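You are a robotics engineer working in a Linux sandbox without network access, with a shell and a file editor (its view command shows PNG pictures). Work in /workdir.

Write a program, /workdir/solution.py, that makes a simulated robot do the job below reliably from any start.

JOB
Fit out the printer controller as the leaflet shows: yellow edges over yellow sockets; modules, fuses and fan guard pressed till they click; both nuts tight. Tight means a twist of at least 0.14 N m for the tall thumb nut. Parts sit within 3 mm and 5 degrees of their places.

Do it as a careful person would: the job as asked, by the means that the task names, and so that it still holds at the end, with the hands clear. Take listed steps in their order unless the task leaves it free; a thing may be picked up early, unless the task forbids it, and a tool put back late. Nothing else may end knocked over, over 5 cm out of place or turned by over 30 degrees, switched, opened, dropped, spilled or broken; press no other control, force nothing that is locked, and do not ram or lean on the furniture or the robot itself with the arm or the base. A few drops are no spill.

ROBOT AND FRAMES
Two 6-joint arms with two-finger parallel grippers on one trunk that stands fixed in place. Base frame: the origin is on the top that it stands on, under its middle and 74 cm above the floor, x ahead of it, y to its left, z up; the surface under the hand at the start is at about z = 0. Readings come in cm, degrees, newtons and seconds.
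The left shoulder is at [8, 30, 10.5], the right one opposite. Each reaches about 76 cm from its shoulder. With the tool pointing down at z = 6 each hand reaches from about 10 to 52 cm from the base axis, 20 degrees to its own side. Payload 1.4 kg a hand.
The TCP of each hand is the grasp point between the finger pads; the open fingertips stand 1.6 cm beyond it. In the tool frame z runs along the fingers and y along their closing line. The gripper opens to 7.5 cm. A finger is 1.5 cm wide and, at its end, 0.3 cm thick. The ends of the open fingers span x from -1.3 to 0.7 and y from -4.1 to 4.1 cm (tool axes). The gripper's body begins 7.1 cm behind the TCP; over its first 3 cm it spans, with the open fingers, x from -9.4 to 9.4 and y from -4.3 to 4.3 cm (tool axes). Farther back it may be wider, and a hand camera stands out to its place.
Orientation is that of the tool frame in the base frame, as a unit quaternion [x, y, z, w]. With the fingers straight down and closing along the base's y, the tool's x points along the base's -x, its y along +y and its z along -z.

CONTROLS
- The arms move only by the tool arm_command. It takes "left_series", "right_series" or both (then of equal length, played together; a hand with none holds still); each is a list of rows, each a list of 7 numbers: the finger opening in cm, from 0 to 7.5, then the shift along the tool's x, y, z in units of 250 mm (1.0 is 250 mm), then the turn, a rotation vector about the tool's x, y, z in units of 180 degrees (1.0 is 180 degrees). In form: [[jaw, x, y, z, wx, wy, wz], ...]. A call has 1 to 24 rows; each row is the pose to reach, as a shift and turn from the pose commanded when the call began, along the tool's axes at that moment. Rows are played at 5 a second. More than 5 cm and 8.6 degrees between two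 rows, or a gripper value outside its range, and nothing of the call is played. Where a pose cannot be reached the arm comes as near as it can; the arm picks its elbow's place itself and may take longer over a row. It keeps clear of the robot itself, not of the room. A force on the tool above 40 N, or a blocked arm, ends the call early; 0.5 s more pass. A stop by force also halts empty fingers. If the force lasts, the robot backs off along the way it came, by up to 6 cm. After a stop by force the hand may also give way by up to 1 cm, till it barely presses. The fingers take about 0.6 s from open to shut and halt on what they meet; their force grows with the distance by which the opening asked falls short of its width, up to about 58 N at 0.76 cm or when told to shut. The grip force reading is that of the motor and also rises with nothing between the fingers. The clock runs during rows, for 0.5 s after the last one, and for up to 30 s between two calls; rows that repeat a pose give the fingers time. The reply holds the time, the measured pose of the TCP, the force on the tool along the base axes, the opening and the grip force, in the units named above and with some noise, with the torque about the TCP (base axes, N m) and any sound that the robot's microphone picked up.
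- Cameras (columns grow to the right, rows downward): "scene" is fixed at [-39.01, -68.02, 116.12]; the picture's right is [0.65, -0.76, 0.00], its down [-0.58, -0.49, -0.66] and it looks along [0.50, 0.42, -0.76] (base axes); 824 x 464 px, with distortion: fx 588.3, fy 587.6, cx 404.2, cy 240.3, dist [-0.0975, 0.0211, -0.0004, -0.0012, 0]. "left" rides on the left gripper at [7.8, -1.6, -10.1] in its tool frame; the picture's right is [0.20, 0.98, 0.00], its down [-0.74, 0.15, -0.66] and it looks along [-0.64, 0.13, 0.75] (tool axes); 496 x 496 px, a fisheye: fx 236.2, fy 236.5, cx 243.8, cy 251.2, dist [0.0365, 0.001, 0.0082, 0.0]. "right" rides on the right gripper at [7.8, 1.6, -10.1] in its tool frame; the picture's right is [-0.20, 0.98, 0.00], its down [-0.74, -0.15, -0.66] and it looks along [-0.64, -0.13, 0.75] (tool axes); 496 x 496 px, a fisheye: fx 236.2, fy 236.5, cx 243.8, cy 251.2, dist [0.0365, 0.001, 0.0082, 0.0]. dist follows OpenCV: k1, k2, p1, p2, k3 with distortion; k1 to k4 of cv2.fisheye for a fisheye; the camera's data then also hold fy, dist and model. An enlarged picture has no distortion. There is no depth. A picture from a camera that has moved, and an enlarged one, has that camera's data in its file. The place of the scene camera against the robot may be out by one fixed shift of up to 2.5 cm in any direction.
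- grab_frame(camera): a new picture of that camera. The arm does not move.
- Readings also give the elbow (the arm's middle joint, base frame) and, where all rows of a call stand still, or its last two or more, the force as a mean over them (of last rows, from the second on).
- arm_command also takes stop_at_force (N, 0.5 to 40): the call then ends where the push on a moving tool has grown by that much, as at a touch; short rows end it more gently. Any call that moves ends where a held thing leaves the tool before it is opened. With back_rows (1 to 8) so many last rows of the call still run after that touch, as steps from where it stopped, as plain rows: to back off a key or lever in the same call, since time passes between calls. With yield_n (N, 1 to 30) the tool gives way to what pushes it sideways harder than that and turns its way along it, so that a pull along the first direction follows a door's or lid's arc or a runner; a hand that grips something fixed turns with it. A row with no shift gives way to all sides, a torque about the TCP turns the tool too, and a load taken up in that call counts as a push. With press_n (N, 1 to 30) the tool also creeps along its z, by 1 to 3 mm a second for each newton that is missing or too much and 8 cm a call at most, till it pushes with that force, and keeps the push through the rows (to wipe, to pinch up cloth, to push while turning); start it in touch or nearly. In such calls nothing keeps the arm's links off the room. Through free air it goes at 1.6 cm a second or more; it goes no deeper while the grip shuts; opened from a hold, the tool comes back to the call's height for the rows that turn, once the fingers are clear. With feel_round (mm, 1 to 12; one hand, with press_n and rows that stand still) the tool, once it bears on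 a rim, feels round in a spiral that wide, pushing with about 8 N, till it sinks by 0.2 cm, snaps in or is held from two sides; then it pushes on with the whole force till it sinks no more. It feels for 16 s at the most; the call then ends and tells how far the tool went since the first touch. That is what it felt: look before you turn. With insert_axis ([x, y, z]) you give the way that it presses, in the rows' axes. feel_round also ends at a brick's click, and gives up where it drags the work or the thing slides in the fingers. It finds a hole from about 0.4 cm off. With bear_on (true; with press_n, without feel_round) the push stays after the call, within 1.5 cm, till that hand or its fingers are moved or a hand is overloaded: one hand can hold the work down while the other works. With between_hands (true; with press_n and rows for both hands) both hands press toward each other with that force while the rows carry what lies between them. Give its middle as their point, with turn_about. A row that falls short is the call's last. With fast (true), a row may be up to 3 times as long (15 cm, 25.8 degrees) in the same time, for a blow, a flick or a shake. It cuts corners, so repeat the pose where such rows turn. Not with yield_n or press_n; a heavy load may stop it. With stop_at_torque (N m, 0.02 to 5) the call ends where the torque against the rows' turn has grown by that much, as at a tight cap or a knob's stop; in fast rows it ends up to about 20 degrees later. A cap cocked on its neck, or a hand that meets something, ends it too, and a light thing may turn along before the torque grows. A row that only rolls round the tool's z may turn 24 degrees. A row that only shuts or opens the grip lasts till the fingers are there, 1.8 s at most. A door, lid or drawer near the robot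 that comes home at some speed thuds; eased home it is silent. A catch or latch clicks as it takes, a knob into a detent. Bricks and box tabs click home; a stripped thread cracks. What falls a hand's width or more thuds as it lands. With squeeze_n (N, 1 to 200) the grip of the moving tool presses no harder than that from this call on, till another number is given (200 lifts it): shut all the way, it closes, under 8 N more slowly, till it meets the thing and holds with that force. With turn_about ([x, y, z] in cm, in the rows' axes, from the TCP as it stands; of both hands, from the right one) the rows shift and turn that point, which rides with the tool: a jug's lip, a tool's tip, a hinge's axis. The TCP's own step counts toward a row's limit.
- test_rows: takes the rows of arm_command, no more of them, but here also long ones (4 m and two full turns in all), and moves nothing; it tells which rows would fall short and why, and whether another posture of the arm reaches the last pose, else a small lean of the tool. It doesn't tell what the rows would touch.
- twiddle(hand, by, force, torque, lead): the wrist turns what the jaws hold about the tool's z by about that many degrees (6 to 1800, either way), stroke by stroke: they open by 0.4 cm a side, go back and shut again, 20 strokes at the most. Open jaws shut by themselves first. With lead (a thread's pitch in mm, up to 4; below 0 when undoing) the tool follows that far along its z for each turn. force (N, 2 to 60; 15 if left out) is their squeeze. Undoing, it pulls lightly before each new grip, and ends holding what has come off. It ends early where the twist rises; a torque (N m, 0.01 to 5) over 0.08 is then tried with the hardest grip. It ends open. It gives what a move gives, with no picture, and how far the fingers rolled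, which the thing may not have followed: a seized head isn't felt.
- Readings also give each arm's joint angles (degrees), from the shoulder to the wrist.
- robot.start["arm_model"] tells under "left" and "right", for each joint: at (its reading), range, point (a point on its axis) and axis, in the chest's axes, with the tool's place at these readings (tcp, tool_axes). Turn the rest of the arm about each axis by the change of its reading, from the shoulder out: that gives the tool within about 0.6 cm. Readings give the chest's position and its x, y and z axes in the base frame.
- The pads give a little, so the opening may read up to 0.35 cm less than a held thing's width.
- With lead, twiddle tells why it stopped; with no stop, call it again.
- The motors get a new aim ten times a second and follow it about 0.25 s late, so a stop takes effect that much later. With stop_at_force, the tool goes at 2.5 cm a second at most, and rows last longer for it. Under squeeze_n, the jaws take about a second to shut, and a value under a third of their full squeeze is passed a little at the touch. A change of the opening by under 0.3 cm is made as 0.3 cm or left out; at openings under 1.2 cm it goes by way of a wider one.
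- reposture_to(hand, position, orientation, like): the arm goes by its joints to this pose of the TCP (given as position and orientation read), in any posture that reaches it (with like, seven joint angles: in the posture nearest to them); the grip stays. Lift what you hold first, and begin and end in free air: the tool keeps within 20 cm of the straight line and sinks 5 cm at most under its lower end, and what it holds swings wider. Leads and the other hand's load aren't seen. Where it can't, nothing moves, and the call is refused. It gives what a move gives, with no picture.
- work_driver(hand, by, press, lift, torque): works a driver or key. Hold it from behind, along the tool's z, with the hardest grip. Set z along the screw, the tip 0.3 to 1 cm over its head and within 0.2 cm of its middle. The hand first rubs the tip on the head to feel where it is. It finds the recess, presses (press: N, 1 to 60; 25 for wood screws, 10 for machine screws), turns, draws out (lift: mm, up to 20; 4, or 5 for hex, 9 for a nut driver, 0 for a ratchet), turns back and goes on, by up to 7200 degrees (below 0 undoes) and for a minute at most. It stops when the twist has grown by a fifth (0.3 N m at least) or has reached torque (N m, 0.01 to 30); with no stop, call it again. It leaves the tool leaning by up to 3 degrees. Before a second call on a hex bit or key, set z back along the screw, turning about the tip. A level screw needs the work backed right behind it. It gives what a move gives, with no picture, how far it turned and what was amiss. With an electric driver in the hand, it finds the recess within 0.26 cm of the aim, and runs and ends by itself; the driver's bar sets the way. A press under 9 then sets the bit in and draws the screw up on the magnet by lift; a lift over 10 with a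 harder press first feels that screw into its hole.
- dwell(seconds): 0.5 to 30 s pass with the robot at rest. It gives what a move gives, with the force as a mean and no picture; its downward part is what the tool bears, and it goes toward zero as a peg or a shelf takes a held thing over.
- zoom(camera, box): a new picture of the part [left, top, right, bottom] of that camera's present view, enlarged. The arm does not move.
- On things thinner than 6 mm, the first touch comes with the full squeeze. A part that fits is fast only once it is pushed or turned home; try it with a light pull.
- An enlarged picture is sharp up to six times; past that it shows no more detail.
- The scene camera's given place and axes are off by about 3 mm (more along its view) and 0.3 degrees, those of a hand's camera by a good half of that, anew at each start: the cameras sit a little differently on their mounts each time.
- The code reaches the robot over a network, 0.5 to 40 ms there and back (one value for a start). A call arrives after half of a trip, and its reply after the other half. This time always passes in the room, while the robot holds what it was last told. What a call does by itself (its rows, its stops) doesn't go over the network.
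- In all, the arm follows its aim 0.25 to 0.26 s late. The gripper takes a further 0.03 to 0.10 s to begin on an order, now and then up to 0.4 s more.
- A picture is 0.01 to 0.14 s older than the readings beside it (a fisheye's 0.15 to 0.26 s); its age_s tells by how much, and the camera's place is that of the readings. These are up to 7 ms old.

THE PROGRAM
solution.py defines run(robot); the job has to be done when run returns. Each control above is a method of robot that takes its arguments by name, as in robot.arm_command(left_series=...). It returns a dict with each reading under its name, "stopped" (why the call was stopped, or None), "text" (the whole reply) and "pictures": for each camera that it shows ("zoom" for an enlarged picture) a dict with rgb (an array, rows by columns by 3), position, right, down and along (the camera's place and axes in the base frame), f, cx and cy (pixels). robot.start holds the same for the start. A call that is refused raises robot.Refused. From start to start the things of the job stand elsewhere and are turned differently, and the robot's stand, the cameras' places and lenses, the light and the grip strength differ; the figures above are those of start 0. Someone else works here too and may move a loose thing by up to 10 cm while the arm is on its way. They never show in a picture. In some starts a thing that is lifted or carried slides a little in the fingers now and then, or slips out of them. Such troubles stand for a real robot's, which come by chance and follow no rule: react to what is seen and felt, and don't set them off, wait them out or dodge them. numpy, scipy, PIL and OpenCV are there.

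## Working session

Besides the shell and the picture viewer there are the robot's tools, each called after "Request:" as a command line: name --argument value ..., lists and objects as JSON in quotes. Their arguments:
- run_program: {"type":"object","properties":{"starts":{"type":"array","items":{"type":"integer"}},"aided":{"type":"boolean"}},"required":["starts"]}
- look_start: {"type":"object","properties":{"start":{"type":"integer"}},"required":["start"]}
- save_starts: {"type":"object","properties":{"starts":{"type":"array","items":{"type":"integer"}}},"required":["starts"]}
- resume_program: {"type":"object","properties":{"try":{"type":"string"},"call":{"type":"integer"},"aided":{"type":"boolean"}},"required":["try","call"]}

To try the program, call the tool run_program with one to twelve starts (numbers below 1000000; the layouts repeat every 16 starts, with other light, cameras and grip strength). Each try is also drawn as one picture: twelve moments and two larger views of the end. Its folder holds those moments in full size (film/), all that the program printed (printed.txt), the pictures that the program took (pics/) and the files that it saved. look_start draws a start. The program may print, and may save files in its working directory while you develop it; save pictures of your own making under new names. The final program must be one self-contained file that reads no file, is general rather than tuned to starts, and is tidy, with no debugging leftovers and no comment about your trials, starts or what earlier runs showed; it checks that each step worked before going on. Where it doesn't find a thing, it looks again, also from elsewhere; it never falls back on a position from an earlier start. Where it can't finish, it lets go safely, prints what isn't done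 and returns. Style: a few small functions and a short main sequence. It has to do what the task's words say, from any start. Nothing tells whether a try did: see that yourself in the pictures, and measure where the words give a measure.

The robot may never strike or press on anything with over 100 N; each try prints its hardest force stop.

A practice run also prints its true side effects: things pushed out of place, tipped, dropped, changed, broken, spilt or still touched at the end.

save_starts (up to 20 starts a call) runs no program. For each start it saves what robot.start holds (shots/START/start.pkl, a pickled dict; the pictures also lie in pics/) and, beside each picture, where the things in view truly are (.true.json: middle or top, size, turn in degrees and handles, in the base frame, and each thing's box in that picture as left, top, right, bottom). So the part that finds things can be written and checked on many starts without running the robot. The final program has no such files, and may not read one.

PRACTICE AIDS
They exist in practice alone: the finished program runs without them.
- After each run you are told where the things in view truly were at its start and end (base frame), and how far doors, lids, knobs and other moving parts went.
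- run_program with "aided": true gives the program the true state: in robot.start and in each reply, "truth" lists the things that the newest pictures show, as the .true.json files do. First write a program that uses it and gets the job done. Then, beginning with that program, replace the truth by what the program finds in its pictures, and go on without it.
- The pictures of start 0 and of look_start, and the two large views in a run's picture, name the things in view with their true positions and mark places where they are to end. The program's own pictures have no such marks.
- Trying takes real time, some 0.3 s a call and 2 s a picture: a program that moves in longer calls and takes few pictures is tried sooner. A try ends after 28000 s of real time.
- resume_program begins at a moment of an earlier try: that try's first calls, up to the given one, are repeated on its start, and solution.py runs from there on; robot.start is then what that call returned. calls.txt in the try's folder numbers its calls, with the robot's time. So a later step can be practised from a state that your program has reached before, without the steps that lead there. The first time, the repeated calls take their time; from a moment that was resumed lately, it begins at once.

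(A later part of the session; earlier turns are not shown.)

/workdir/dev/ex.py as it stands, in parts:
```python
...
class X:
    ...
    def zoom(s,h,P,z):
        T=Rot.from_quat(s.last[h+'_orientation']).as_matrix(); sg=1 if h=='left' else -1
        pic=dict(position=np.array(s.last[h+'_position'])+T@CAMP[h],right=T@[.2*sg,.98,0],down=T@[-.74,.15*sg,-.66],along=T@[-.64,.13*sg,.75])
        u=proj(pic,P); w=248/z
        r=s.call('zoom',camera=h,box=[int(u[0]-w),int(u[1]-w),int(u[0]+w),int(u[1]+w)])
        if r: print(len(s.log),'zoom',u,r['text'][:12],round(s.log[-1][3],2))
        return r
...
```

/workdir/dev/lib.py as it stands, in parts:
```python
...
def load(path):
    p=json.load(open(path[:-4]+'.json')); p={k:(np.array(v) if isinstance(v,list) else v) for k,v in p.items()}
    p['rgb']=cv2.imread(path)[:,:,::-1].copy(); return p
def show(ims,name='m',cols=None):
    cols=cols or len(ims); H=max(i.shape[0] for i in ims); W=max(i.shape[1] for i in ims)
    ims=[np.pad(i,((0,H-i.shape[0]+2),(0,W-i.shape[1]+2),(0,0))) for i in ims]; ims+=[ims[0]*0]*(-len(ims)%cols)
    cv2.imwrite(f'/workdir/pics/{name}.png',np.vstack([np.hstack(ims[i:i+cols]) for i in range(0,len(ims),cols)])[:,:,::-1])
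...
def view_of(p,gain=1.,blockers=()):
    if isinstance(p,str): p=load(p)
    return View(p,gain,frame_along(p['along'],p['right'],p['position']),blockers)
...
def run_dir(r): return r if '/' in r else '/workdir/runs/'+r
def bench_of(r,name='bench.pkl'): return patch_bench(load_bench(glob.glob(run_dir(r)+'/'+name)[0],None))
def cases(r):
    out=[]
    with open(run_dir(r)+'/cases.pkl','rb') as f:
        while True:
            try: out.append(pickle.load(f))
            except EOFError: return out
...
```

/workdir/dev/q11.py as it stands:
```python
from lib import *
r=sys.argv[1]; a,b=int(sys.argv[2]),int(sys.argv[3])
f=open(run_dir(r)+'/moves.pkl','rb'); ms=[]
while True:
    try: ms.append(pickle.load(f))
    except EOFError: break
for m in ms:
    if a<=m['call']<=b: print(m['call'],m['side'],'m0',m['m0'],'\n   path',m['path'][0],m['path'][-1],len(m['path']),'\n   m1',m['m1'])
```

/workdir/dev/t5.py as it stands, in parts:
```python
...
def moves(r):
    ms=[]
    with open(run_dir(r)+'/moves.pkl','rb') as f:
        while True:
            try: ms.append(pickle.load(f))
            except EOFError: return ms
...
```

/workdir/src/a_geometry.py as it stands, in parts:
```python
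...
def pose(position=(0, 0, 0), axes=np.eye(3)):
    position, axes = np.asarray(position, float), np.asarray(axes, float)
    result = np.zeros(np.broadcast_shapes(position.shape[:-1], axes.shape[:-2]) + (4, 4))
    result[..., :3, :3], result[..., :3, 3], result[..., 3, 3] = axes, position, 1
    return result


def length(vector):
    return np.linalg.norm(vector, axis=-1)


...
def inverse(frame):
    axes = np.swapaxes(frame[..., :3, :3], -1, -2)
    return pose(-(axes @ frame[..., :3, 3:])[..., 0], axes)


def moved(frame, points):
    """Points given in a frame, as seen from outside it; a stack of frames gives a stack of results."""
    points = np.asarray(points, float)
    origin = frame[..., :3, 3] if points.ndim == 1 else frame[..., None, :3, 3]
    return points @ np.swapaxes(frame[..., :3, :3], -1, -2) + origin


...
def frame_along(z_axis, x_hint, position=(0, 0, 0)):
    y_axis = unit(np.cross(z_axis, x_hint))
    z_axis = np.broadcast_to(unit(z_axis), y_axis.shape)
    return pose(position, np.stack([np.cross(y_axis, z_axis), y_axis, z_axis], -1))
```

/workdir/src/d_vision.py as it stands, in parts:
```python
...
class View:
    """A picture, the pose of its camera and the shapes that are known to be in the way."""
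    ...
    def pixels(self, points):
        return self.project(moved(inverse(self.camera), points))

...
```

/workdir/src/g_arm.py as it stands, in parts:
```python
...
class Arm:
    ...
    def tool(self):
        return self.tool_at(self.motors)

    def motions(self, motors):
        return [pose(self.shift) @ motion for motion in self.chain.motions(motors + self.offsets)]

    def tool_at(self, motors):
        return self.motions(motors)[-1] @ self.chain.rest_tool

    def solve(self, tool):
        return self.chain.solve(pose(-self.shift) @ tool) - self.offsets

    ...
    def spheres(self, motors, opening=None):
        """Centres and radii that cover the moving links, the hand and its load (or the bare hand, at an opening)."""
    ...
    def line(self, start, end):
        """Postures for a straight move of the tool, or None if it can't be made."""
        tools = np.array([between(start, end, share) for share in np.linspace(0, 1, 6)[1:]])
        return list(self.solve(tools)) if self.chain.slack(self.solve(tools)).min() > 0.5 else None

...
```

```bash
cd /workdir/dev; cat res; cat r_res.py 2>/dev/null | head -30; cat hook.py | cut -c1-260
```

```text
#!/bin/bash
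# usage: res RUN STEP [steps to do, python list] : builds a solution that resumes from that bench; prints the call number
cd /workdir; f=$(ls runs/$1/bench$2_*.pkl | tail -1); c=${f##*_}; c=${c%.pkl}
cat > dev/r_res.py <<EOT
def _resumed(robot):
    bench=load_bench('/workdir/$f',robot); Dev.calls=$c; Dev.limit=$c+${4:-400}
    for a in bench.arms: a.read(robot.start)
    try:
        for n in ${3:-range(len(bench.fitted),14)}: do_step(bench,*STEPS[n])
    except (Setback,DeadEnd) as e: print('stopped',e)
    clear_hands(bench)
def run(robot): dev_run(robot,_resumed)
EOT
python dev/build.py r_full.py r_res.py; echo call $c
def _resumed(robot):
    bench=load_bench('/workdir/runs/023_start0/bench11_908.pkl',robot); Dev.calls=908; Dev.limit=908+450
    for a in bench.arms: a.read(robot.start)
    try:
        for n in [11,12,13]: do_step(bench,*STEPS[n])
    except (Setback,DeadEnd) as e: print('stopped',e)
    clear_hands(bench)
def run(robot): dev_run(robot,_resumed)
# ================================================================ development hook
import json, os, pickle, time, traceback, sys, io
np.set_printoptions(precision=2, suppress=True, linewidth=200)
class Dev: calls=0; t=0.; depth=0; file=None; cases=[]; truth={}; bench=None; cpu=0.; offset=0; limit=10**9
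def log(*a):
    if Dev.file is None: Dev.file=open('log.txt','w',buffering=1)
    print('%4d %6.1f'%(Dev.calls,Dev.t),'  '*Dev.depth,*a,file=Dev.file)
def fmt(v):
    if isinstance(v,Arm): return v.side
    if isinstance(v,Kind): return v.name
    if isinstance(v,Sighting): return '<%s share %.2f n %d>'%(fmt(v.frame),v.share,v.count)
    if isinstance(v,np.ndarray):
        if v.shape==(4,4): return '[%.2f %.2f %.2f z(%.2f %.2f %.2f) x(%.2f %.2f %.2f)]'%(*v[:3,3],*v[:3,2],*v[:3,0])
        return str(v) if v.size<8 else 'array%s'%(v.shape,)
    if isinstance(v,(tuple,list)): return '('+', '.join(fmt(e) for e in v[:6])+')'
    if isinstance(v,float): return '%.2f'%v
    if isinstance(v,(int,str,bool,type(None),np.bool_)): return str(v)
    return ''
class Proxy:
    def __init__(s,robot): s.robot=robot; s.start=robot.start; s.Refused=robot.Refused; s.note(robot.start)
    def note(s,r):
        for c,p in r.get('pictures',{}).items():
            os.makedirs('my',exist_ok=True); p['file']='%s/my/%03d_%s.png'%(os.getcwd(),Dev.calls,c); cv2.imwrite(p['file'],p['rgb'][...,::-1],[cv2.IMWRITE_PNG_COMPRESSION,1])
            json.dump({k:np.asarray(v).tolist() for k,v in p.items() if k!='rgb'},open(p['file'][:-4]+'.json','w'))
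        Dev.t=r.get('t',Dev.t)
    def __getattr__(s,name):
        def call(**k):
            t=time.process_time()-Dev.cpu
            if Dev.calls>Dev.limit: raise RuntimeError('call budget')
            try: r=getattr(s.robot,name)(**k)
            except s.Refused as e: log('REFUSED',name,e); raise
            Dev.calls+=1; s.note(r); Dev.cpu=time.process_time()
            if name not in('zoom','grab_frame'):
                side=k.get('hand') or ('left' if 'left_series' in k else 'right'); rows=k.get(side+'_series',[[0]])
                words=r['text'].split('\n')[0] if 'left_position' in r else r['text']
                log('.',name[:3],side[0],len(rows),{a:b for a,b in k.items() if 'series' not in a and a not in('hand','insert_axis')} or '','jaw %.2f gap %.2f grip %.0f'%(rows[-1][0],r[side+'_finger_gap'],r[side+'_grip_force']),
                    'p',np.array(r[side+'_position']),'F',np.round(r[side+'_contact_force']).astype(int),'M%.2f'%r[side+'_moment'][2] if 'stop_at_torque' in k else '','cpu %.1f'%t if t>.5 else '',words_of(r))
            return r
        return call
def words_of(r):
    import re
    lines=[l for l in r['text'].split('\n') if not re.match(r'\s*(t|left|right|chest|stops)[_ :]',l)]
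    return re.sub(r'\s+',' ',' | '.join(lines))[:400]
def shape_name(sh):
    for k in KINDS:
        if k.shape is sh: return k.name
    return 'board' if sh is BOARD else 'leaflet' if sh is LEAFLET else sh.solids
def trace(name,owner=None):
    f=getattr(owner,name) if owner else globals()[name]
    def g(*a,**k):
        log(name,*[fmt(v) for v in a],*['%s=%s'%(n,fmt(v)) for n,v in k.items()]); Dev.depth+=1
        try: r=f(*a,**k)
        except Setback as e: log('SETBACK',e); raise
        finally: Dev.depth-=1
        if r is not None: log('=',name,fmt(r))
        return r
    setattr(owner,name,g) if owner else globals().__setitem__(name,g)
def record(name):
    f=globals()[name]
    def g(view,shape,*a,**k):
        if getattr(Dev,'inside',0): return f(view,shape,*a,**k)
        Dev.inside=1
        try: r=f(view,shape,*a,**k)
        finally: Dev.inside=0
        n=shape_name(shape)
        vd=lambda view: dict(file=view.file,gain=view.gain,camera=view.camera,blockers=[(b.solids,T) for b,T in view.blockers])
        also=[vd(v) for v in a[3]] if name=='fit' and len(a)>3 else []
        with open('cases.pkl','ab') as out:
            pickle.dump(dict(fn=name,call=Dev.calls,**vd(view),also=also,shape=n,args=a[:3] if also else a,kw=k,frame=r.frame,share=r.share,count=r.count),out)
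        log('~',name+'2'*bool(also),n if isinstance(n,str) else 'shape',fmt(r))
        return r
    globals()[name]=g
_init=View.__init__
def _view_init(s,picture,gain,*a,**k): _init(s,picture,gain,*a,**k); s.file=picture.get('file'); s.gain=gain
View.__init__=_view_init
for _n in ('fit','track','search'): record(_n)
TRACED='get_bearings sweep study_board find_leaflet'.split()
class Pk(pickle.Pickler):
    def persistent_id(s,o):
        if isinstance(o,Kind): return ('kind',o.name)
        if isinstance(o,Proxy): return ('robot',)
        if type(o).__module__==Bench.__module__ and not isinstance(o,type):
            if id(o) in s.seen: return ('ref',id(o))
            s.seen[id(o)]=o; return ('obj',id(o),type(o).__name__)
def save_bench(bench,name):
    if isinstance(bench.chart.__dict__.get('colours'),dict): bench.chart.forget_colours()
    with open(name,'wb') as f:
        p=Pk(f); p.seen={}; p.dump(bench); done=set()
        while len(done)<len(p.seen):
            for i,o in list(p.seen.items()):
                if i not in done: done.add(i); p.dump((i,o.__dict__))
def load_bench(name,robot):
    objs={}
    class U(pickle.Unpickler):
        def persistent_load(s,k):
            if k[0]=='kind': return next(x for x in KINDS if x.name==k[1])
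            if k[0]=='robot': return robot
            if k[0]=='obj': objs[k[1]]=object.__new__(globals()[k[2]])
            return objs[k[1]]
    with open(name,'rb') as f:
        u=U(f); bench=u.load()
        while True:
            try: i,d=u.load()
            except EOFError: return bench
            objs[i].__dict__.update(d)
def dev_run(robot,body):
    for n in TRACED:
        if '.' in n: trace(n.split('.')[1],globals()[n.split('.')[0]])
        elif n in globals(): trace(n)
    t=time.time()
    try: body(Proxy(robot))
    except Exception: log(traceback.format_exc()); print('CRASH',traceback.format_exc().strip().split('\n')[-1][:200])
    print(os.path.basename(os.getcwd()),'t %.0f real %.0f calls %d'%(Dev.t,time.time()-t,Dev.calls))
def patch_bench(b):
    for a in b.arms: a.__dict__.setdefault('goes',0)
    if not hasattr(b,'looks'):
        b.looks,b.misses=[],[]; b.chart.relief=np.zeros(b.chart.quality.shape); b.chart.mark(board_shape(b),b.board,b.leaflet)
    return b
```

```bash
cd /workdir; cat > solution.py <<'EOF'
import cv2
def run(robot):
    print(robot.start['text'][:1500])
    p=robot.grab_frame(camera='scene')['pictures']['scene']; cv2.imwrite('a.png',p['rgb'][...,::-1])
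    p=robot.zoom(camera='scene',box=[250,20,500,220])['pictures']['zoom']; cv2.imwrite('b.png',p['rgb'][...,::-1])
    p=robot.grab_frame(camera='right')['pictures']['right']; cv2.imwrite('c.png',p['rgb'][...,::-1])
    p=robot.grab_frame(camera='left')['pictures']['left']; cv2.imwrite('d.png',p['rgb'][...,::-1])
    print(robot.dwell(seconds=2)['text'][:900])
    print(robot.test_rows(left_series=[[3.7,0,0,0,0,0,0],[3.7,0,0,-0.06,0,0,0]])['text'])
EOF
```

```text
(no output)
```

Request:
resume_program --try "028_start90" --call 66

```text
start 90: the program ran to its end; ended at 161 s after 6 calls; force stops 0; side effects: none; picture: runs/029_start90/film.png
truly, at the start (base frame, cm): controller lid middle [44.0, -18.0, 3.1], turned -90.0 degrees; cooling fan middle [10.9, -13.3, 0.5], turned -64.0 degrees; axis driver middle [36.3, 25.0, 0.7], turned -169.0 degrees; axis driver middle [20.1, 19.8, 0.7], turned 21.0 degrees; axis driver middle [29.6, 50.3, 0.7], turned -121.0 degrees; feed driver middle [47.7, 12.5, 0.7], turned -93.0 degrees; heater relay middle [43.0, 19.9, 1.0], turned 20.0 degrees; heater relay middle [48.4, 25.8, 0.8], turned -72.0 degrees; radio module middle [19.6, 41.1, 0.8], turned -8.0 degrees; red fuse middle [59.8, 26.7, 0.2], turned -27.0 degrees; green fuse middle [56.3, 39.9, 0.2], turned 76.0 degrees; fan guard middle [26.5, -17.0, 0.4], turned 14.0 degrees; tall thumb nut middle [26.8, -25.9, 1.0], turned -112.0 degrees; tall thumb nut middle [21.4, -10.1, 1.0], turned 16.0 degrees; parts pad middle [34.0, 37.0, 0.3], turned -90.0 degrees; fuse holder middle [46.0, 37.0, 0.6], turned -90.0 degrees
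truly, at the end (base frame, cm): controller lid middle [44.0, -18.0, 3.1], turned -90.0 degrees; axis driver middle [36.3, 25.0, 0.7], turned -169.0 degrees; axis driver middle [20.1, 19.8, 0.7], turned 21.0 degrees; axis driver middle [29.6, 50.3, 0.7], turned -121.0 degrees; feed driver middle [47.7, 12.5, 0.7], turned -93.0 degrees; heater relay middle [43.0, 19.9, 1.0], turned 20.0 degrees; heater relay middle [48.4, 25.8, 0.8], turned -72.0 degrees; radio module middle [19.6, 41.1, 0.8], turned -8.0 degrees; red fuse middle [59.8, 26.7, 0.2], turned -27.0 degrees; green fuse middle [56.3, 39.9, 0.2], turned 76.0 degrees; fan guard middle [26.5, -17.0, 0.4], turned 14.0 degrees; tall thumb nut middle [21.4, -10.1, 1.0], turned 16.0 degrees; fuse holder middle [46.0, 37.0, 0.6], turned -90.0 degrees; leaflet middle [61.7, 1.7, 13.3], turned -91.0 degrees; parts pad middle [34.0, 37.0, 0.3], turned -90.0 degrees; filament carton middle [63.0, 70.0, 10.3], turned -87.0 degrees
t: 157.9
left_position: [61.39, 29.77, 5.19]
left_orientation: [0.714, -0.632, 0.277, 0.12]
left_contact_force: [-4.8, -1.8, -1.1]
left_mean force: [-4.99, -0.86, 0.0]
left_moment: [0.11, -0.33, -0.04]
left_finger_gap: 3.71
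left_grip_force: 0.0
left_joint angles: [-13.3, 68.0, 0.0, 28.2, 75.7, 55.7, 86.1]
left_elbow: [31.81, 36.1, 20.39]
right_position: [24.36, -61.22, 23.52]
right_orientation: [0.942, 0.063, -0.036, 0.329]
right_contact_force: [0.6, -0.5, 0.0]
right_mean force: [-0.18, 0.4, 0.05]
right_moment: [0.06, 0.0, 0.0]
right_finger_gap: 7.49
right_grip_force: 0.0
right_joint angles: [-55.8, -10.0, 0.0, 98.3, 59.0, 111.9, 110.0]
right_elbow: [4.49, -27.9, 36.49]
left joints allow a turn about the tool's z of: [0.0, -30.0]
chest position: [0.01, 0.0, 10.49]
chest axes: [[1.0, 0.0, 0.0], [0.0, 1.0, 0.0], [0.0, 0.0, 1.0]]
t: 160.8
left_position: [61.57, 29.8, 5.14]
left_orientation: [0.713, -0.633, 0.279, 0.117]
left_contact_force: [-4.5, -1.3, -0.8]
left_mean force: [-4.95, -1.73, -1.07]
left_moment: [0.05, -0.37, 0.01]
left_finger_gap: 3.71
left_grip_force: 0.1
left_joint angles: [-13.3, 68.5, 0.0, 27.4, 75.5, 55.7, 86.2]
left_elbow: [31.82, 36.11, 20.2]
right_position: [24.36, -61.22, 23.52]
right_orientation: [0.942, 0.063, -0.036, 0.329]
right_contact_force: [-0.4, 0.7, 0.5]
right_mean force: [-0.17, 0.2, 0.08]
right_moment: [0.06, 0.0, 0.03]
right_finger_gap: 7.49
right_grip_force: 0.0
right_joint angles: [-55.8, -10.0, 0.0, 98.3, 59.0, 111.9, 110.0]
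right_elbow: [4.49, -27.9, 36.49]
chest position: [0.01, 0.0, 10.49]
chest axes: [[1.0, 0.0, 0.0], [0.0, 1.0, 0.0], [0.0, 0.0, 1.0]]
every row is in reach
```

```bash
cd /workdir/runs/029_start90; python -c "
import cv2,numpy as np
ims=[cv2.imread(f+'.png') for f in 'bd']; ims=[cv2.resize(i,(int(i.shape[1]*480/i.shape[0]),480)) for i in ims]; cv2.imwrite('/workdir/pics/m.png',np.hstack(ims))"
```

```text
(no output)
```

View /workdir/pics/m.png

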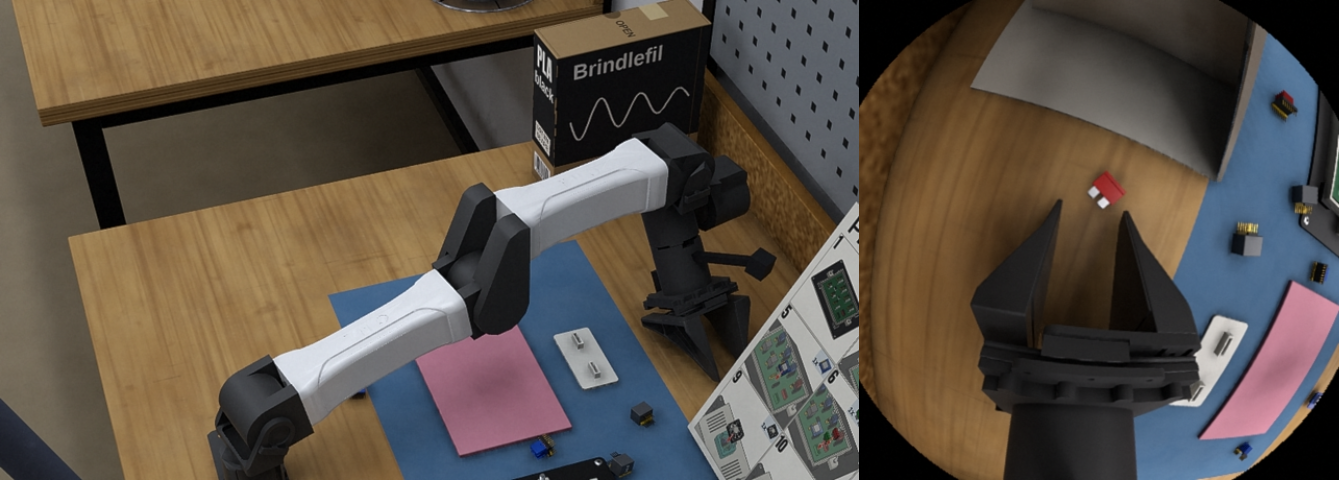

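```bash
cd /workdir/dev; python q11.py 028_start90 55 66; python - <<'EOF'
from lib import *
import collections
n=0;bad=[]
for run in sorted(glob.glob('/workdir/runs/02[678]_*')):
    if not os.path.exists(run+'/moves.pkl'): continue
    f=open(run+'/moves.pkl','rb')
    while True:
        try: m=pickle.load(f)
        except EOFError: break
        n+=1; e=m['m1']-m['path'][-1]
        if abs(e).max()>2.5 and len(m['path'])>4: bad.append((run[-11:],m['call'],m['side'][0],len(m['path']),e.round(1),m['path'][-1].round(0),m['force'].round(0)))
print(n,len(bad))
for b in bad[:40]: print(*b)
EOF
```

```text
57 right m0 [ 27.96 -35.36 130.16  80.97  66.08  52.25] 
   path [ 23.9  -34.12 128.59  79.94  68.32  55.06] [-55.8   -9.85  97.71  59.77 112.4  110.36] 22 
   m1 [-55.77 -10.07  98.4   59.07 111.77 109.9 ]
59 left m0 [-29.12 -34.02 111.63  58.32  86.25  -4.06] 
   path [-25.43 -31.48 110.81  57.63  86.7   -8.03] [ 35.22  10.09  97.34  46.42  94.19 -72.91] 18 
   m1 [ 35.3   10.12  97.65  46.39  94.15 -73.19]
62 left m0 [ 35.24  10.16  97.45  46.49  93.87 -73.22] 
   path [ 34.25   8.63  99.68  44.11  98.62 -71.73] [ 29.38   1.11 110.63  32.47 121.88 -64.43] 6 
   m1 [ 29.28   1.02 111.1   31.86 121.97 -64.82]
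66 left m0 [ 29.34   1.   111.    31.89 121.84 -64.74] 
   path [ 27.5    2.82 108.53  33.58 119.25 -58.87] [-13.26  69.73  25.78  82.5   56.02  85.9 ] 31 
   m1 [-13.32  68.04  28.14  75.68  55.7   86.16]
9945 23
026_start34 680 r 27 [-8.6  1.  -3.1  6.1 -3.9  5.7] [104.   3. 145. -49. 151.   7.] [-1. -0. -3.]
026_start55 82 r 26 [ 0.2  1.2 -2.5  1.3 -0.   0.2] [ 62.  56.  37.  68. 121.  58.] [-2. -5. -1.]
026_start56 89 r 24 [-0.2  1.2 -2.7  1.1 -0.2 -0.6] [ 61.  56.  38.  68. 119.  56.] [-0.  1.  1.]
026_start58 353 r 34 [-0.4  1.4 -2.9  0.9 -0.5  0.3] [  71.   52.   43.   76.   99. -110.] [-2. -5. -1.]
026_start58 829 l 8 [-0.3 -0.5 -0.2 -2.7 -1.6  0.2] [-12.  68.  28.  73.  58. 103.] [-3.  4.  6.]
026_start61 594 l 10 [-0.5 -1.1  0.1  4.3  7.   3.9] [ 60.   6.  91.  85. 127.  23.] [ 4. 14. 12.]
026_start63 70 l 15 [ 0.6 -1.8  4.2 -1.9 -0.1 -0.1] [ 53.  54.  45.  63. 107.  42.] [-3.  4. -1.]
026_start63 652 r 14 [-0.   1.4 -2.8  0.9  0.1  0.1] [ 47.  51.  48.  80.  88. 102.] [1. 1. 1.]
027_start64 271 l 11 [-0.6  0.2 -0.3  2.8 -0.3 -3.2] [  4. -37. 151.  24.  33.  49.] [1. 1. 2.]
027_start68 216 r 23 [ 1.8  2.6 -1.1  2.4  0.1  3.7] [ 97. -55. 161.  52. 156. -58.] [ 1. -1.  1.]
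027_start73 258 r 19 [-0.1  2.3 -4.   2.1 -0.1 -0.3] [ 55.  61.  29.  69.  76. -35.] [1. 3. 1.]
027_start73 478 r 24 [-1.4  0.8  1.4 -3.4 -3.  -1.7] [-25. -34. 112.  60.  90.  -1.] [ 0. -0.  0.]
027_start73 504 l 27 [-0.7 -2.7  4.9 -2.3  0.  -0.2] [ -4.  62.  27.  82. 100.  61.] [-5. -1. -1.]
027_start74 781 r 18 [ 0.4  1.9 -2.7  1.3  0.5  0.1] [-63.  28.  47.  78.  79. 105.] [-2.  2. -1.]
027_start76 205 l 20 [  3.5   7.  -14.4  11.2   6.   -1.1] [-27. -35. 112.  59.  90.  -0.] [ 1. -0.  3.]
027_start78 956 r 16 [ 0.1  2.  -3.6 -3.5  0.1 -0.2] [-36.  58.  27.  80.  86. -19.] [-3.  3. -2.]
027_start78 963 r 14 [  0.3   5.2 -10.4   7.1   0.   -0.5] [-36.  29.  53.  77.  95.  70.] [ 4. -3.  2.]
027_start78 967 r 26 [ 0.6 -3.9  8.2 -0.6 -1.   0.5] [-25.  51.  43.  80. 103. -99.] [ 0. -1.  1.]
28_start111 82 l 39 [ 0.1  1.4 -3.2  1.4  0.5  0.1] [  4.  63.  35.  74.  66. 112.] [-2.  1. -0.]
28_start154 66 l 15 [ 0.3 -0.5 -0.3  3.6 -0.   1. ] [ 44.  14. 127.  28.  49. 101.] [-2. 10. 24.]
028_start90 66 l 31 [-0.1 -1.7  2.4 -6.8 -0.3  0.3] [-13.  70.  26.  82.  56.  86.] [-4. -2. -0.]
028_start96 51 r 15 [ 1.3 -0.6  1.  -2.1 -0.1  2.6] [-36. -24. 114.  76.  43.  71.] [ 1. -0.  2.]
028_start96 106 r 8 [-2.6  0.6 -0.7  1.2 -1.4 -2.7] [  8. -62. 130.  68.  59.  27.] [ 1. -0.  1.]
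```

```bash
cd /workdir; cat > solution.py <<'EOF'
def run(robot):
    print([l for l in robot.start['text'].split('\n') if not l.startswith(('right_','chest'))])
EOF
cd dev; python - <<'EOF'
from lib import *
f=open('/workdir/runs/028_start90/moves.pkl','rb')
while True:
    m=pickle.load(f)
    if m['call']==66: break
b=bench_of('028_start90','bench8_*.pkl'); L=b.arms[0]
print(m['path'][14:].round(1)); print(L.chain.tool(m['path'][17])[:3,3], Rotation.from_matrix(L.chain.tool(m['path'][17])[:3,:3]).as_quat().round(3))
EOF
```

```text
[[  3.6  26.6  76.3  55.5  85.5  17.6]
 [  1.9  28.2  74.1  57.   83.3  22.8]
 [  0.3  29.8  71.9  58.4  81.   27.9]
 [ -1.3  31.3  69.8  59.9  78.7  33.1]
 [ -2.9  32.9  67.6  61.4  76.5  38.2]
 [ -4.5  34.5  65.5  62.8  74.3  43.2]
 [ -6.1  36.1  63.4  64.3  72.   48.3]
 [ -7.6  37.6  61.2  65.7  69.8  53.3]
 [ -9.2  39.2  59.1  67.1  67.6  58.4]
 [-10.8  40.8  57.   68.6  65.4  63.4]
 [-12.3  42.3  54.9  70.   63.2  68.4]
 [-13.9  43.9  52.8  71.4  61.   73.4]
 [-15.5  45.4  50.7  72.9  58.8  78.4]
 [-17.   47.   48.6  74.3  56.6  83.4]
 [-15.4  50.2  48.5  77.1  56.2  84.3]
 [-14.   56.8  43.3  78.4  56.   85. ]
 [-13.3  69.7  25.8  82.5  56.   85.9]]
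[51.12 25.41 11.02] [-0.27  0.94 -0.14  0.13]
```

Request:
resume_program --try "028_start90" --call 65

```text
start 90: the program ran to its end; ended at 154 s after 0 calls; force stops 0; side effects: none; picture: runs/030_start90/film.png
truly, at the start (base frame, cm): controller lid middle [44.0, -18.0, 3.1], turned -90.0 degrees; cooling fan middle [10.9, -13.3, 0.5], turned -64.0 degrees; axis driver middle [36.3, 25.0, 0.7], turned -169.0 degrees; axis driver middle [20.1, 19.8, 0.7], turned 21.0 degrees; axis driver middle [29.6, 50.3, 0.7], turned -121.0 degrees; feed driver middle [47.7, 12.5, 0.7], turned -93.0 degrees; heater relay middle [43.0, 19.9, 1.0], turned 20.0 degrees; heater relay middle [48.4, 25.8, 0.8], turned -72.0 degrees; radio module middle [19.6, 41.1, 0.8], turned -8.0 degrees; red fuse middle [59.8, 26.7, 0.2], turned -27.0 degrees; green fuse middle [56.3, 39.9, 0.2], turned 76.0 degrees; fan guard middle [26.5, -17.0, 0.4], turned 14.0 degrees; tall thumb nut middle [26.8, -25.9, 1.0], turned -112.0 degrees; tall thumb nut middle [21.4, -10.1, 1.0], turned 16.0 degrees; parts pad middle [34.0, 37.0, 0.3], turned -90.0 degrees; fuse holder middle [46.0, 37.0, 0.6], turned -90.0 degrees
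truly, at the end (base frame, cm): controller lid middle [44.0, -18.0, 3.1], turned -90.0 degrees; axis driver middle [36.3, 25.0, 0.7], turned -169.0 degrees; axis driver middle [20.1, 19.8, 0.7], turned 21.0 degrees; axis driver middle [29.6, 50.3, 0.7], turned -121.0 degrees; feed driver middle [47.7, 12.5, 0.7], turned -93.0 degrees; heater relay middle [43.0, 19.9, 1.0], turned 20.0 degrees; heater relay middle [48.4, 25.8, 0.8], turned -72.0 degrees; radio module middle [19.6, 41.1, 0.8], turned -8.0 degrees; red fuse middle [59.8, 26.7, 0.2], turned -27.0 degrees; green fuse middle [56.3, 39.9, 0.2], turned 76.0 degrees; fan guard middle [26.5, -17.0, 0.4], turned 14.0 degrees; tall thumb nut middle [21.4, -10.1, 1.0], turned 16.0 degrees; fuse holder middle [46.0, 37.0, 0.6], turned -90.0 degrees; parts pad middle [34.0, 37.0, 0.3], turned -90.0 degrees; leaflet middle [61.7, 1.7, 13.3], turned -91.0 degrees
['t: 153.8', 'left_position: [51.47, 25.95, 11.21]', 'left_orientation: [-0.263, 0.944, -0.13, 0.148]', 'left_contact_force: [-3.4, -0.3, -1.8]', 'left_moment: [0.04, -0.02, -0.04]', 'left_finger_gap: 3.71', 'left_grip_force: 0.0', 'left_joint angles: [-1.5, 30.8, 0.0, 70.2, 58.6, 79.8, 31.5]', 'left_elbow: [21.51, 30.39, 33.2]', "left joints allow a turn about the tool's z of: [150.0, -80.0]"]
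```

```bash
cd /workdir; cat > solution.py <<'EOF'
def run(robot):
    def go(row,n=5):
        r=robot.arm_command(left_series=[[3.7,*row]]*n); print(row,[l[5:] for l in r['text'].split('\n') if not l.startswith(('right_','chest','t:','left_finger','left_grip','left_elbow','left_mean'))])
    go([0,0,0,0,0,0])
    go([0.06,0,-0.06,0,0,0])
    go([0.06,0,-0.06,0,0,0])
    go([0.06,0,-0.06,0,0,0])
    go([-0.06,0,0.06,0,0,0])
    go([-0.06,0,0.06,0,0,0])
    go([-0.06,0,0.06,0,0,0])
EOF
cd dev; python - <<'EOF'
from lib import *
b=bench_of('028_start90','bench8_*.pkl'); L=b.arms[0]
T=L.chain.tool(np.array([-13.26,69.73,25.78,82.5,56.02,85.9]))
for k in range(4):
    U=T@pose((1.5*k,0,-1.5*k)); print(U[:3,3],L.chain.solve(U))
EOF
```

```text
[59.65 29.36  4.53] [-13.26  69.73  25.79  82.49  56.02  85.9 ]
[59.57 28.93  6.61] [-12.81    nan    nan    nan  56.04  86.44]
[59.48 28.49  8.68] [-12.36    nan    nan    nan  56.06  86.98]
[59.4  28.06 10.76] [-11.91    nan    nan    nan  56.08  87.52]
```

Request:
resume_program --try "028_start90" --call 66

```text
start 90: the program ran to its end; ended at 170 s after 7 calls; force stops 3, the hardest at 77 N; side effects: none; picture: runs/031_start90/film.png
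truly, at the start (base frame, cm): controller lid middle [44.0, -18.0, 3.1], turned -90.0 degrees; cooling fan middle [10.9, -13.3, 0.5], turned -64.0 degrees; axis driver middle [36.3, 25.0, 0.7], turned -169.0 degrees; axis driver middle [20.1, 19.8, 0.7], turned 21.0 degrees; axis driver middle [29.6, 50.3, 0.7], turned -121.0 degrees; feed driver middle [47.7, 12.5, 0.7], turned -93.0 degrees; heater relay middle [43.0, 19.9, 1.0], turned 20.0 degrees; heater relay middle [48.4, 25.8, 0.8], turned -72.0 degrees; radio module middle [19.6, 41.1, 0.8], turned -8.0 degrees; red fuse middle [59.8, 26.7, 0.2], turned -27.0 degrees; green fuse middle [56.3, 39.9, 0.2], turned 76.0 degrees; fan guard middle [26.5, -17.0, 0.4], turned 14.0 degrees; tall thumb nut middle [26.8, -25.9, 1.0], turned -112.0 degrees; tall thumb nut middle [21.4, -10.1, 1.0], turned 16.0 degrees; parts pad middle [34.0, 37.0, 0.3], turned -90.0 degrees; fuse holder middle [46.0, 37.0, 0.6], turned -90.0 degrees
truly, at the end (base frame, cm): controller lid middle [44.0, -18.0, 3.1], turned -90.0 degrees; axis driver middle [36.3, 25.0, 0.7], turned -169.0 degrees; axis driver middle [20.1, 19.8, 0.7], turned 21.0 degrees; feed driver middle [47.7, 12.5, 0.7], turned -93.0 degrees; heater relay middle [43.0, 19.9, 1.0], turned 20.0 degrees; heater relay middle [48.4, 25.8, 0.8], turned -72.0 degrees; red fuse middle [59.8, 26.7, 0.2], turned -27.0 degrees; green fuse middle [54.9, 40.3, 0.2], turned 106.0 degrees; fan guard middle [26.5, -17.0, 0.4], turned 14.0 degrees; tall thumb nut middle [21.4, -10.1, 1.0], turned 16.0 degrees; fuse holder middle [46.0, 37.0, 0.6], turned -90.0 degrees; leaflet middle [61.7, 1.7, 13.3], turned -91.0 degrees; parts pad middle [34.0, 37.0, 0.3], turned -90.0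 degrees; filament carton middle [63.0, 70.0, 10.3], turned -87.0 degrees
oints allow a turn about the tool's z of: [0.0, -30.0]"]
[0.06, 0, -0.06, 0, 0, 0] ['position: [62.07, 29.49, 3.33]', 'orientation: [0.713, -0.632, 0.278, 0.12]', 'contact_force: [-15.2, -4.0, -4.9]', 'moment: [-0.01, -0.02, -0.01]', 'joint angles: [-12.9, 70.6, 0.0, 27.3, 73.5, 55.6, 86.6]', "joints allow a turn about the tool's z of: [0.0, -30.0]", ' so far: 1, the hardest at 40 N', 'ed in row 4 (left hand): the force on the tool passed its limit at 40 N (the readings are from after the stop); the commanded pose is now the measured one']
[0.06, 0, -0.06, 0, 0, 0] ['position: [61.88, 29.07, 5.47]', 'orientation: [0.709, -0.636, 0.284, 0.114]', 'contact_force: [4.8, 0.1, -0.7]', 'moment: [0.02, -0.02, 0.01]', 'joint angles: [-12.5, 68.1, 0.0, 27.6, 74.6, 55.6, 86.7]', "joints allow a turn about the tool's z of: [0.0, -30.0]", ' so far: 1, the hardest at 40 N']
[0.06, 0, -0.06, 0, 0, 0] ['position: [62.33, 28.81, 6.66]', 'orientation: [0.704, -0.639, 0.293, 0.102]', 'contact_force: [3.0, 1.3, -0.4]', 'moment: [0.03, 0.02, -0.01]', 'joint angles: [-12.2, 67.5, 0.0, 26.4, 74.4, 55.5, 87.1]', "joints allow a turn about the tool's z of: [0.0, -30.0]", ' so far: 2, the hardest at 40 N', 'ed in row 5 (left hand): the force on the tool passed its limit at 40 N (the readings are from after the stop); the commanded pose is now the measured one']
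[-0.06, 0, 0.06, 0, 0, 0] ['position: [62.81, 29.29, 5.23]', 'orientation: [0.705, -0.637, 0.296, 0.097]', 'contact_force: [-2.4, -0.5, 1.1]', 'moment: [-0.02, 0.0, 0.03]', 'joint angles: [-12.6, 68.6, 0.0, 27.6, 71.7, 55.5, 87.0]', "joints allow a turn about the tool's z of: [0.0, -30.0]", ' so far: 2, the hardest at 40 N']
[-0.06, 0, 0.06, 0, 0, 0] ['position: [63.11, 29.43, 2.96]', 'orientation: [0.703, -0.633, 0.304, 0.111]', 'contact_force: [-37.1, -10.8, 1.3]', 'moment: [0.57, 0.35, 0.05]', 'joint angles: [-13.0, 71.8, 0.0, 27.1, 69.8, 53.8, 86.7]', "joints allow a turn about the tool's z of: [0.0, -30.0]", ' so far: 2, the hardest at 40 N']
[-0.06, 0, 0.06, 0, 0, 0] ['position: [61.39, 30.52, 0.55]', 'orientation: [0.702, -0.52, 0.388, 0.294]', 'contact_force: [-11.3, 10.9, 11.1]', 'moment: [1.38, 0.6, -0.53]', 'joint angles: [-17.8, 87.0, 0.0, 14.3, 81.0, 31.8, 87.8]', "joints allow a turn about the tool's z of: [0.0, -30.0]", ' so far: 3, the hardest at 77 N', 'ed in row 3 (left hand): the force on the tool passed its limit at 77 N (the readings are from after the stop); the commanded pose is now the measured one']
```

```bash
cd /workdir/dev; python - <<'EOF'
from lib import *
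b=bench_of('028_start90','bench8_*.pkl'); L=b.arms[0]
print(L.chain.points, L.chain.axes, L.chain.wrist, L.chain.rest)
for m in ([-13.26,69.73,25.78,82.5,56.02,85.9],[-13.3,68.5,27.4,75.5,55.7,86.2],[-12.9,70.6,27.3,73.5,55.6,86.6],[-12.5,68.1,27.6,74.6,55.6,86.7],[-13,71.8,27.1,69.8,53.8,86.7],[-17.8,87,14.3,81,31.8,87.8]):
    m=np.array(m); M=L.motions(m); c,r=L.spheres(m,3.7)
    print('pitch',moved(M[3],L.chain.points[3]),'yaw',moved(M[3],L.chain.points[4]),'wrist',moved(M[4],L.chain.wrist),'maxx',(c[:,0]+r).max().round(1),(c[:,0]+r).argmax())
for r,c in (('027_start78',956),('027_start78',963),('027_start78',967),('026_start58',829),('027_start73',504),('028_start154',66),('026_start61',594),('028_start111',82)):
    f=open(run_dir(r)+'/moves.pkl','rb')
    while True:
        m=pickle.load(f)
        if m['call']==c: break
    A=b.arms[m['side']=='right']; M=A.motions(m['m1']); print(r,c,'pitch',moved(M[3],A.chain.points[3]),'yaw',moved(M[3],A.chain.points[4]),'wrist',moved(M[4],A.chain.wrist),'tcp',A.tool_at(m['m1'])[:3,3])
EOF
grep -n "FAR" ../src/*.py | cut -c1-200; python - <<'EOF'
import json
print({t['name'] for s in range(16) for c in ('scene','left','right') for t in json.load(open(f'/workdir/shots/{s}/pics/000_{c}.true.json'))['things']})
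for s in range(16):
    print(s,[ (t['name'][:8],t['centre'],t['size'],t['yaw']) for t in json.load(open(f'/workdir/shots/{s}/pics/000_scene.true.json'))['things'] if t['name'] in ('leaflet','filament carton')])
EOF
```

```text
[[ 6.   30.    6.41]
 [ 8.   29.99 10.5 ]
 [18.93 29.93 34.53]
 [44.15 29.81 35.28]
 [48.16 29.79 27.92]
 [44.24 29.78 24.36]] [[ 0.    0.   -1.  ]
 [ 0.    1.    0.  ]
 [ 0.    1.    0.  ]
 [ 0.    1.    0.  ]
 [ 1.   -0.    0.01]
 [-0.01  0.01  1.  ]] [44.21 29.81 27.89] [ 0.29 24.46 77.59 77.46 89.45  0.7 ]
pitch [57.9  41.9  23.01] yaw [61.49 42.76 15.48] wrist [57.65 41.84 15.61] maxx 65.5 17
pitch [57.72 41.89 23.37] yaw [62.13 42.95 16.32] wrist [58.3  42.04 15.99] maxx 66.1 16
pitch [58.24 41.64 21.59] yaw [62.65 42.67 14.54] wrist [58.82 41.78 14.21] maxx 66.7 16
pitch [57.8  41.17 23.62] yaw [62.36 42.2  16.66] wrist [58.52 41.34 16.26] maxx 66.4 16
pitch [58.43 41.78 20.62] yaw [63.16 42.9  13.8 ] wrist [59.35 42.   13.29] maxx 67.2 16
pitch [58.56 46.42 12.71] yaw [61.53 47.38  4.93] wrist [57.79 46.17  5.36] maxx 65.8 36
027_start78 956 pitch [ 47.34 -58.69  32.5 ] yaw [ 51.97 -62.08  26.39] wrist [ 48.88 -59.84  25.36] tcp [ 49.19 -60.     8.16]
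027_start78 963 pitch [ 39.62 -53.65  43.65] yaw [ 44.1  -57.03  37.41] wrist [ 41.03 -54.73  36.46] tcp [ 44.88 -53.79  19.72]
027_start78 967 pitch [ 50.29 -50.21  30.38] yaw [ 53.42 -51.71  22.74] wrist [ 49.86 -50.02  23.  ] tcp [ 46.47 -56.4    7.39]
026_start58 829 pitch [57.77 40.82 24.02] yaw [62.88 41.94 17.47] wrist [59.08 41.11 16.75] tcp [64.86 29.55  5.39]
027_start73 504 pitch [56.53 34.4  29.64] yaw [61.19 34.83 22.69] wrist [57.28 34.47 22.29] tcp [56.95 33.85  5.1 ]
028_start154 66 pitch [28.09  9.91 20.92] yaw [31.34  6.75 13.86] wrist [28.52  9.5  13.54] tcp [19.97 -1.78  3.77]
026_start61 594 pitch [22.53  4.55 39.61] yaw [23.86  2.3  31.65] wrist [21.89  5.65 32.33] tcp [27.68 16.19 20.03]
028_start111 82 pitch [58.27 26.6  25.04] yaw [62.77 26.31 17.97] wrist [58.84 26.57 17.67] tcp [60.9 16.2  4.1]
../src/h_chart.py:4:FAR = 51.5  # where tall things may begin
../src/h_chart.py:87:        found["tall"] = bulky & (self.points[..., 0] > FAR) & (disc_sum(found["teal"], 14) < 4)
../src/i_bench.py:31:        lane = (0, 0) if visiting is None or visiting[0] < FAR - 14 else self.chart.lane(visiting[1])
../src/i_bench.py:32:        solids += [box(FAR + 20, y, 40, 200, 0, 22, "grey") for y in np.add(lane, (-100, 100))]
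../src/i_bench.py:36:            return solids + [box(FAR + 15, 0, 40, 400, 0, 12, "grey")]
../src/j_survey.py:71:    green = disc_sum(bench.chart.colours["board"] & (bench.chart.points[..., 0] < FAR - 5), 8)
{'red fuse', 'heater relay', 'parts pad', 'axis driver', 'tall thumb nut', 'filament carton', 'leaflet', 'radio module', 'fuse holder', 'feed driver', 'green fuse', 'fan guard', 'cooling fan', 'controller lid'}
0 []
1 [('leaflet', [60.2, -24.9, 13.3], [42.0, 19.3, 26.5], -90.0), ('filament', [63.0, 40.0, 10.3], [7.0, 20.5, 20.5], -87.0)]
2 []
3 []
4 [('leaflet', [62.7, 2.5, 13.3], [42.0, 19.3, 26.5], -94.0)]
5 []
6 [('leaflet', [63.2, 30.1, 13.3], [42.0, 19.3, 26.5], -84.0)]
7 []
8 []
9 []
10 []
11 []
12 []
13 [('leaflet', [63.6, -12.0, 13.3], [42.0, 19.3, 26.5], -87.0)]
14 [('filament', [63.0, 40.0, 10.3], [7.0, 20.5, 20.5], -87.0)]
15 []
```

```bash
cd /workdir/dev; ls ../runs/029_start90/pics; python - <<'EOF'
from lib import *
b=bench_of('028_start90','bench8_*.pkl'); L=b.arms[0]
f=[x for x in sorted(glob.glob('/workdir/runs/029_start90/pics/*zoom*.png'))][-1]
p=load(f); v=view_of(p); im=p['rgb'].copy()
m=np.array([-13.3,68.5,27.4,75.5,55.7,86.2]); c,r=L.spheres(m,3.7)
for ci,ri in zip(c,r):
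    u=v.pixels(ci); cv2.circle(im,tuple(int(x) for x in u),max(1,int(ri*v.focal/length(ci-v.eye))),(255,255,0),1)
for x in (66,70,74):
    for z in (0,):
        a,bb=v.pixels(np.array([[x,20,z],[x,80,z]])).astype(int); cv2.line(im,tuple(a),tuple(bb),(255,0,255),1)
p2=load('/workdir/runs/028_start90/my/071_left.png'); c=[c for c in cases('028_start90') if c['call']==72][0]; v2=View(p2,1.,c['camera']); im2=p2['rgb'].copy()
for x in (66,70,74):
    for u in v2.pixels(np.array([[x,y,0] for y in range(20,70)])).astype(int): cv2.circle(im2,tuple(u),1,(255,0,255),-1)
show([im,im2])
EOF
```

```text
087_scene.json
087_scene.png
088_zoom.json
088_zoom.png
089_right.json
089_right.png
090_left.json
090_left.png
```

View /workdir/pics/m.png

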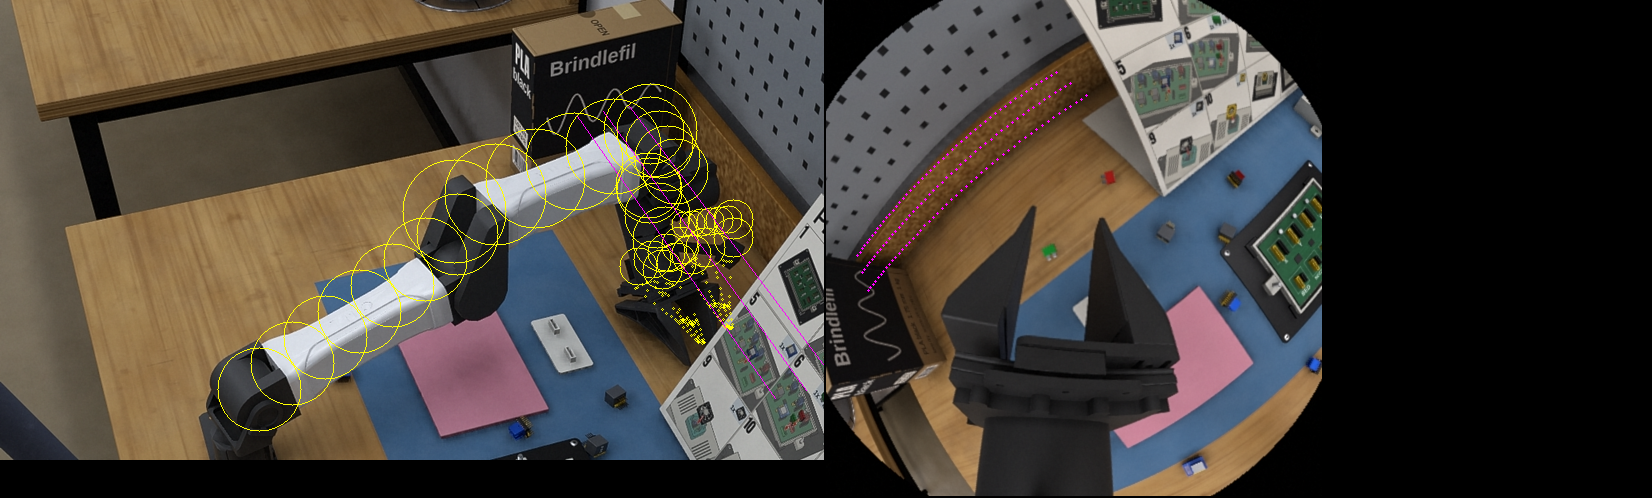

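```bash
cd /workdir/dev; python - <<'EOF'
from lib import *
ims=[]
cs=cases('028_start90')
for call,n in ((64,63),(72,71),(81,80)):
    c=[c for c in cs if c['call']==call][0]; p2=load('/workdir/runs/028_start90/my/%03d_left.png'%n);  v2=View(p2,1.,frame_along(p2['along'],p2['right'],p2['position'])); im2=p2['rgb'].copy()
    pz=load(c['file']); D=c['camera']@inverse(frame_along(pz['along'],pz['right'],pz['position'])); v3=View(p2,1.,D@v2.camera)
    for v,col in ((v2,(0,255,255)),(v3,(255,0,255))):
        for u in v.pixels(np.array([[59.8,26.7,.2],[56.3,39.9,.2],[48.4,25.8,.8],[43,19.9,1],[47.7,12.5,.7],[36.3,25,.7]])).astype(int): cv2.circle(im2,tuple(u),3,col,1)
    for x in (66,70,74):
        for u in v3.pixels(np.array([[x,y,0] for y in range(20,70)])).astype(int): cv2.circle(im2,tuple(u),1,(255,0,255),-1)
    ims.append(im2)
show(ims)
EOF
lg() { ./lg "$@"; }; lg 028_start90 70 84 3 200
```

```text
70 l 12 j3.68 g3.71 f0 p [46.06 34.59 15.91] F [2 2 0]
72 ~ search feed driver <[60.54 27.08 .65 z(-.83 .15 -.53)] .01>
72 ~ search red fuse <[60.13 27.82 -.46 z(.25 .97 -.03)] .03>
72 = identify (None, None)
72 strays red fuse
73 l 11 j3.68 g3.71 f0 p [30.53 19.83 12.88] F [1 0 0]
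75 ~ track shape <[33.96 10.05 -.13 z(.00 -.00 1.00)] .56>
75 = strays ()
75 strays red fuse
76 l 11 j3.68 g3.71 f0 p [27.55 13.04 14.82] F [1 -1 1]
78 ~ track shape <[34.32 10.08 .04 z(-.00 .00 1.00)] .56>
78 = strays ()
78 inspect left red fuse [25.25 27.25 .6]
79 l 15 j3.68 g3.71 f0 p [26.04 26.18 11.67] F [-1 0 0]
81 ~ search feed driver <[26.69 29.74 .49 z(.18 -.95 -.26)] .06>
81 ~ search red fuse <[25.70 26.69 .29 z(.70 .54 .48)] .01>
81 = identify (None, None)
81 inspect left red fuse [53.25 26.5 .6]
82 l 16 j3.68 g3.71 f0 p [45.36 29.39 14.88] F [-3 0 -1]
84 ~ search feed driver <[52.25 28.46 .45 z(.09 -.99 -.10)] .06>
84 ~ search red fuse <[53.19 27.86 -.09 z(.00 .94 .33)] .10>
84 = identify (None, None)
84 inspect left red fuse [1. 7.5 .6]
```

View /workdir/pics/m.png

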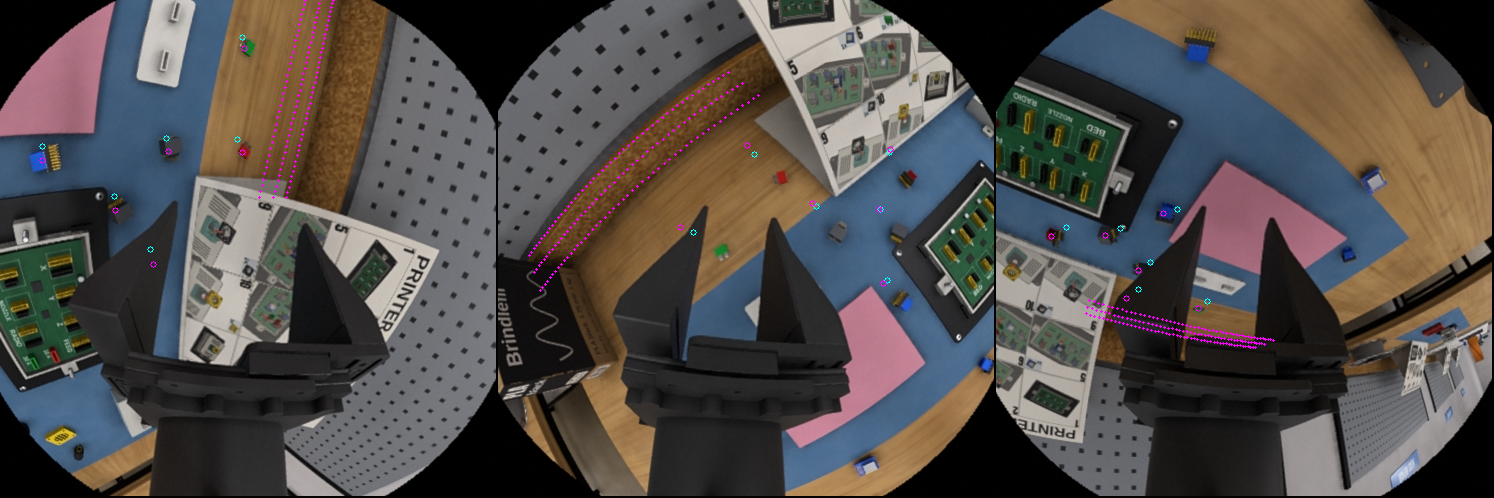

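```bash
cd /workdir/dev; python - <<'EOF'
from lib import *
from scipy.optimize import least_squares
b=bench_of('028_start90','bench8_*.pkl'); L=b.arms[0]
def go(file,P,U):
    p=load(file); cam=frame_along(p['along'],p['right'],p['position']); motors=L.chain.solve(cam@inverse(L.stated_mount))
    def res(d):
        v=View(p,1.,L.tool_at(motors+d)@L.mount); return np.r_[(v.pixels(np.array(P))-np.array(U)).ravel(),d*.3]
    r=least_squares(res,np.zeros(6)); print(motors,'->',r.x,np.abs(r.fun[:-6]).max(), p.get('age_s'))
go('/workdir/runs/028_start90/my/071_left.png',[[59.8,26.7,.2],[56.3,39.9,.2],[48.4,25.8,.8],[43,19.9,1],[47.7,12.5,.7],[36.3,25,.7],[19.6,41.1,.8]],[(781-498,178),(721-498,252),(838-498,231),(898-498,234),(907-498,179),(903-498,301),(866-498,465)])
go('/workdir/runs/029_start90/pics/090_left.png',[[59.8,26.7,.2],[48.4,25.8,.8],[43,19.9,1],[47.7,12.5,.7],[36.3,25,.7]],np.array([(1106-859,189),(1246-859,243),(1304-859,198),(1284-859,104),(1320-859,272)])*496/480)
EOF
```

```text
[-26.16  -0.77 123.3   19.3   51.16 112.58] -> [ 0.   -0.02 -6.98 -0.14 -0.77  0.55] 1.345527330475079 0.204
[-13.31  68.24  28.17  75.61  55.72  86.14] -> [ 0.11 -0.71  7.38 -0.83 -0.13  0.01] 3.181875108129617 0.201
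```

```bash
cd /workdir; cat > solution.py <<'EOF'
def run(robot):
    for k in range(4):
        robot.grab_frame(camera='left')
        r=robot.dwell(seconds=0.5+k); print(r['t'],r['left_joint angles'],r['left_contact_force'],r['left_moment'])
    robot.grab_frame(camera='left')
EOF
```

```text
(no output)
```

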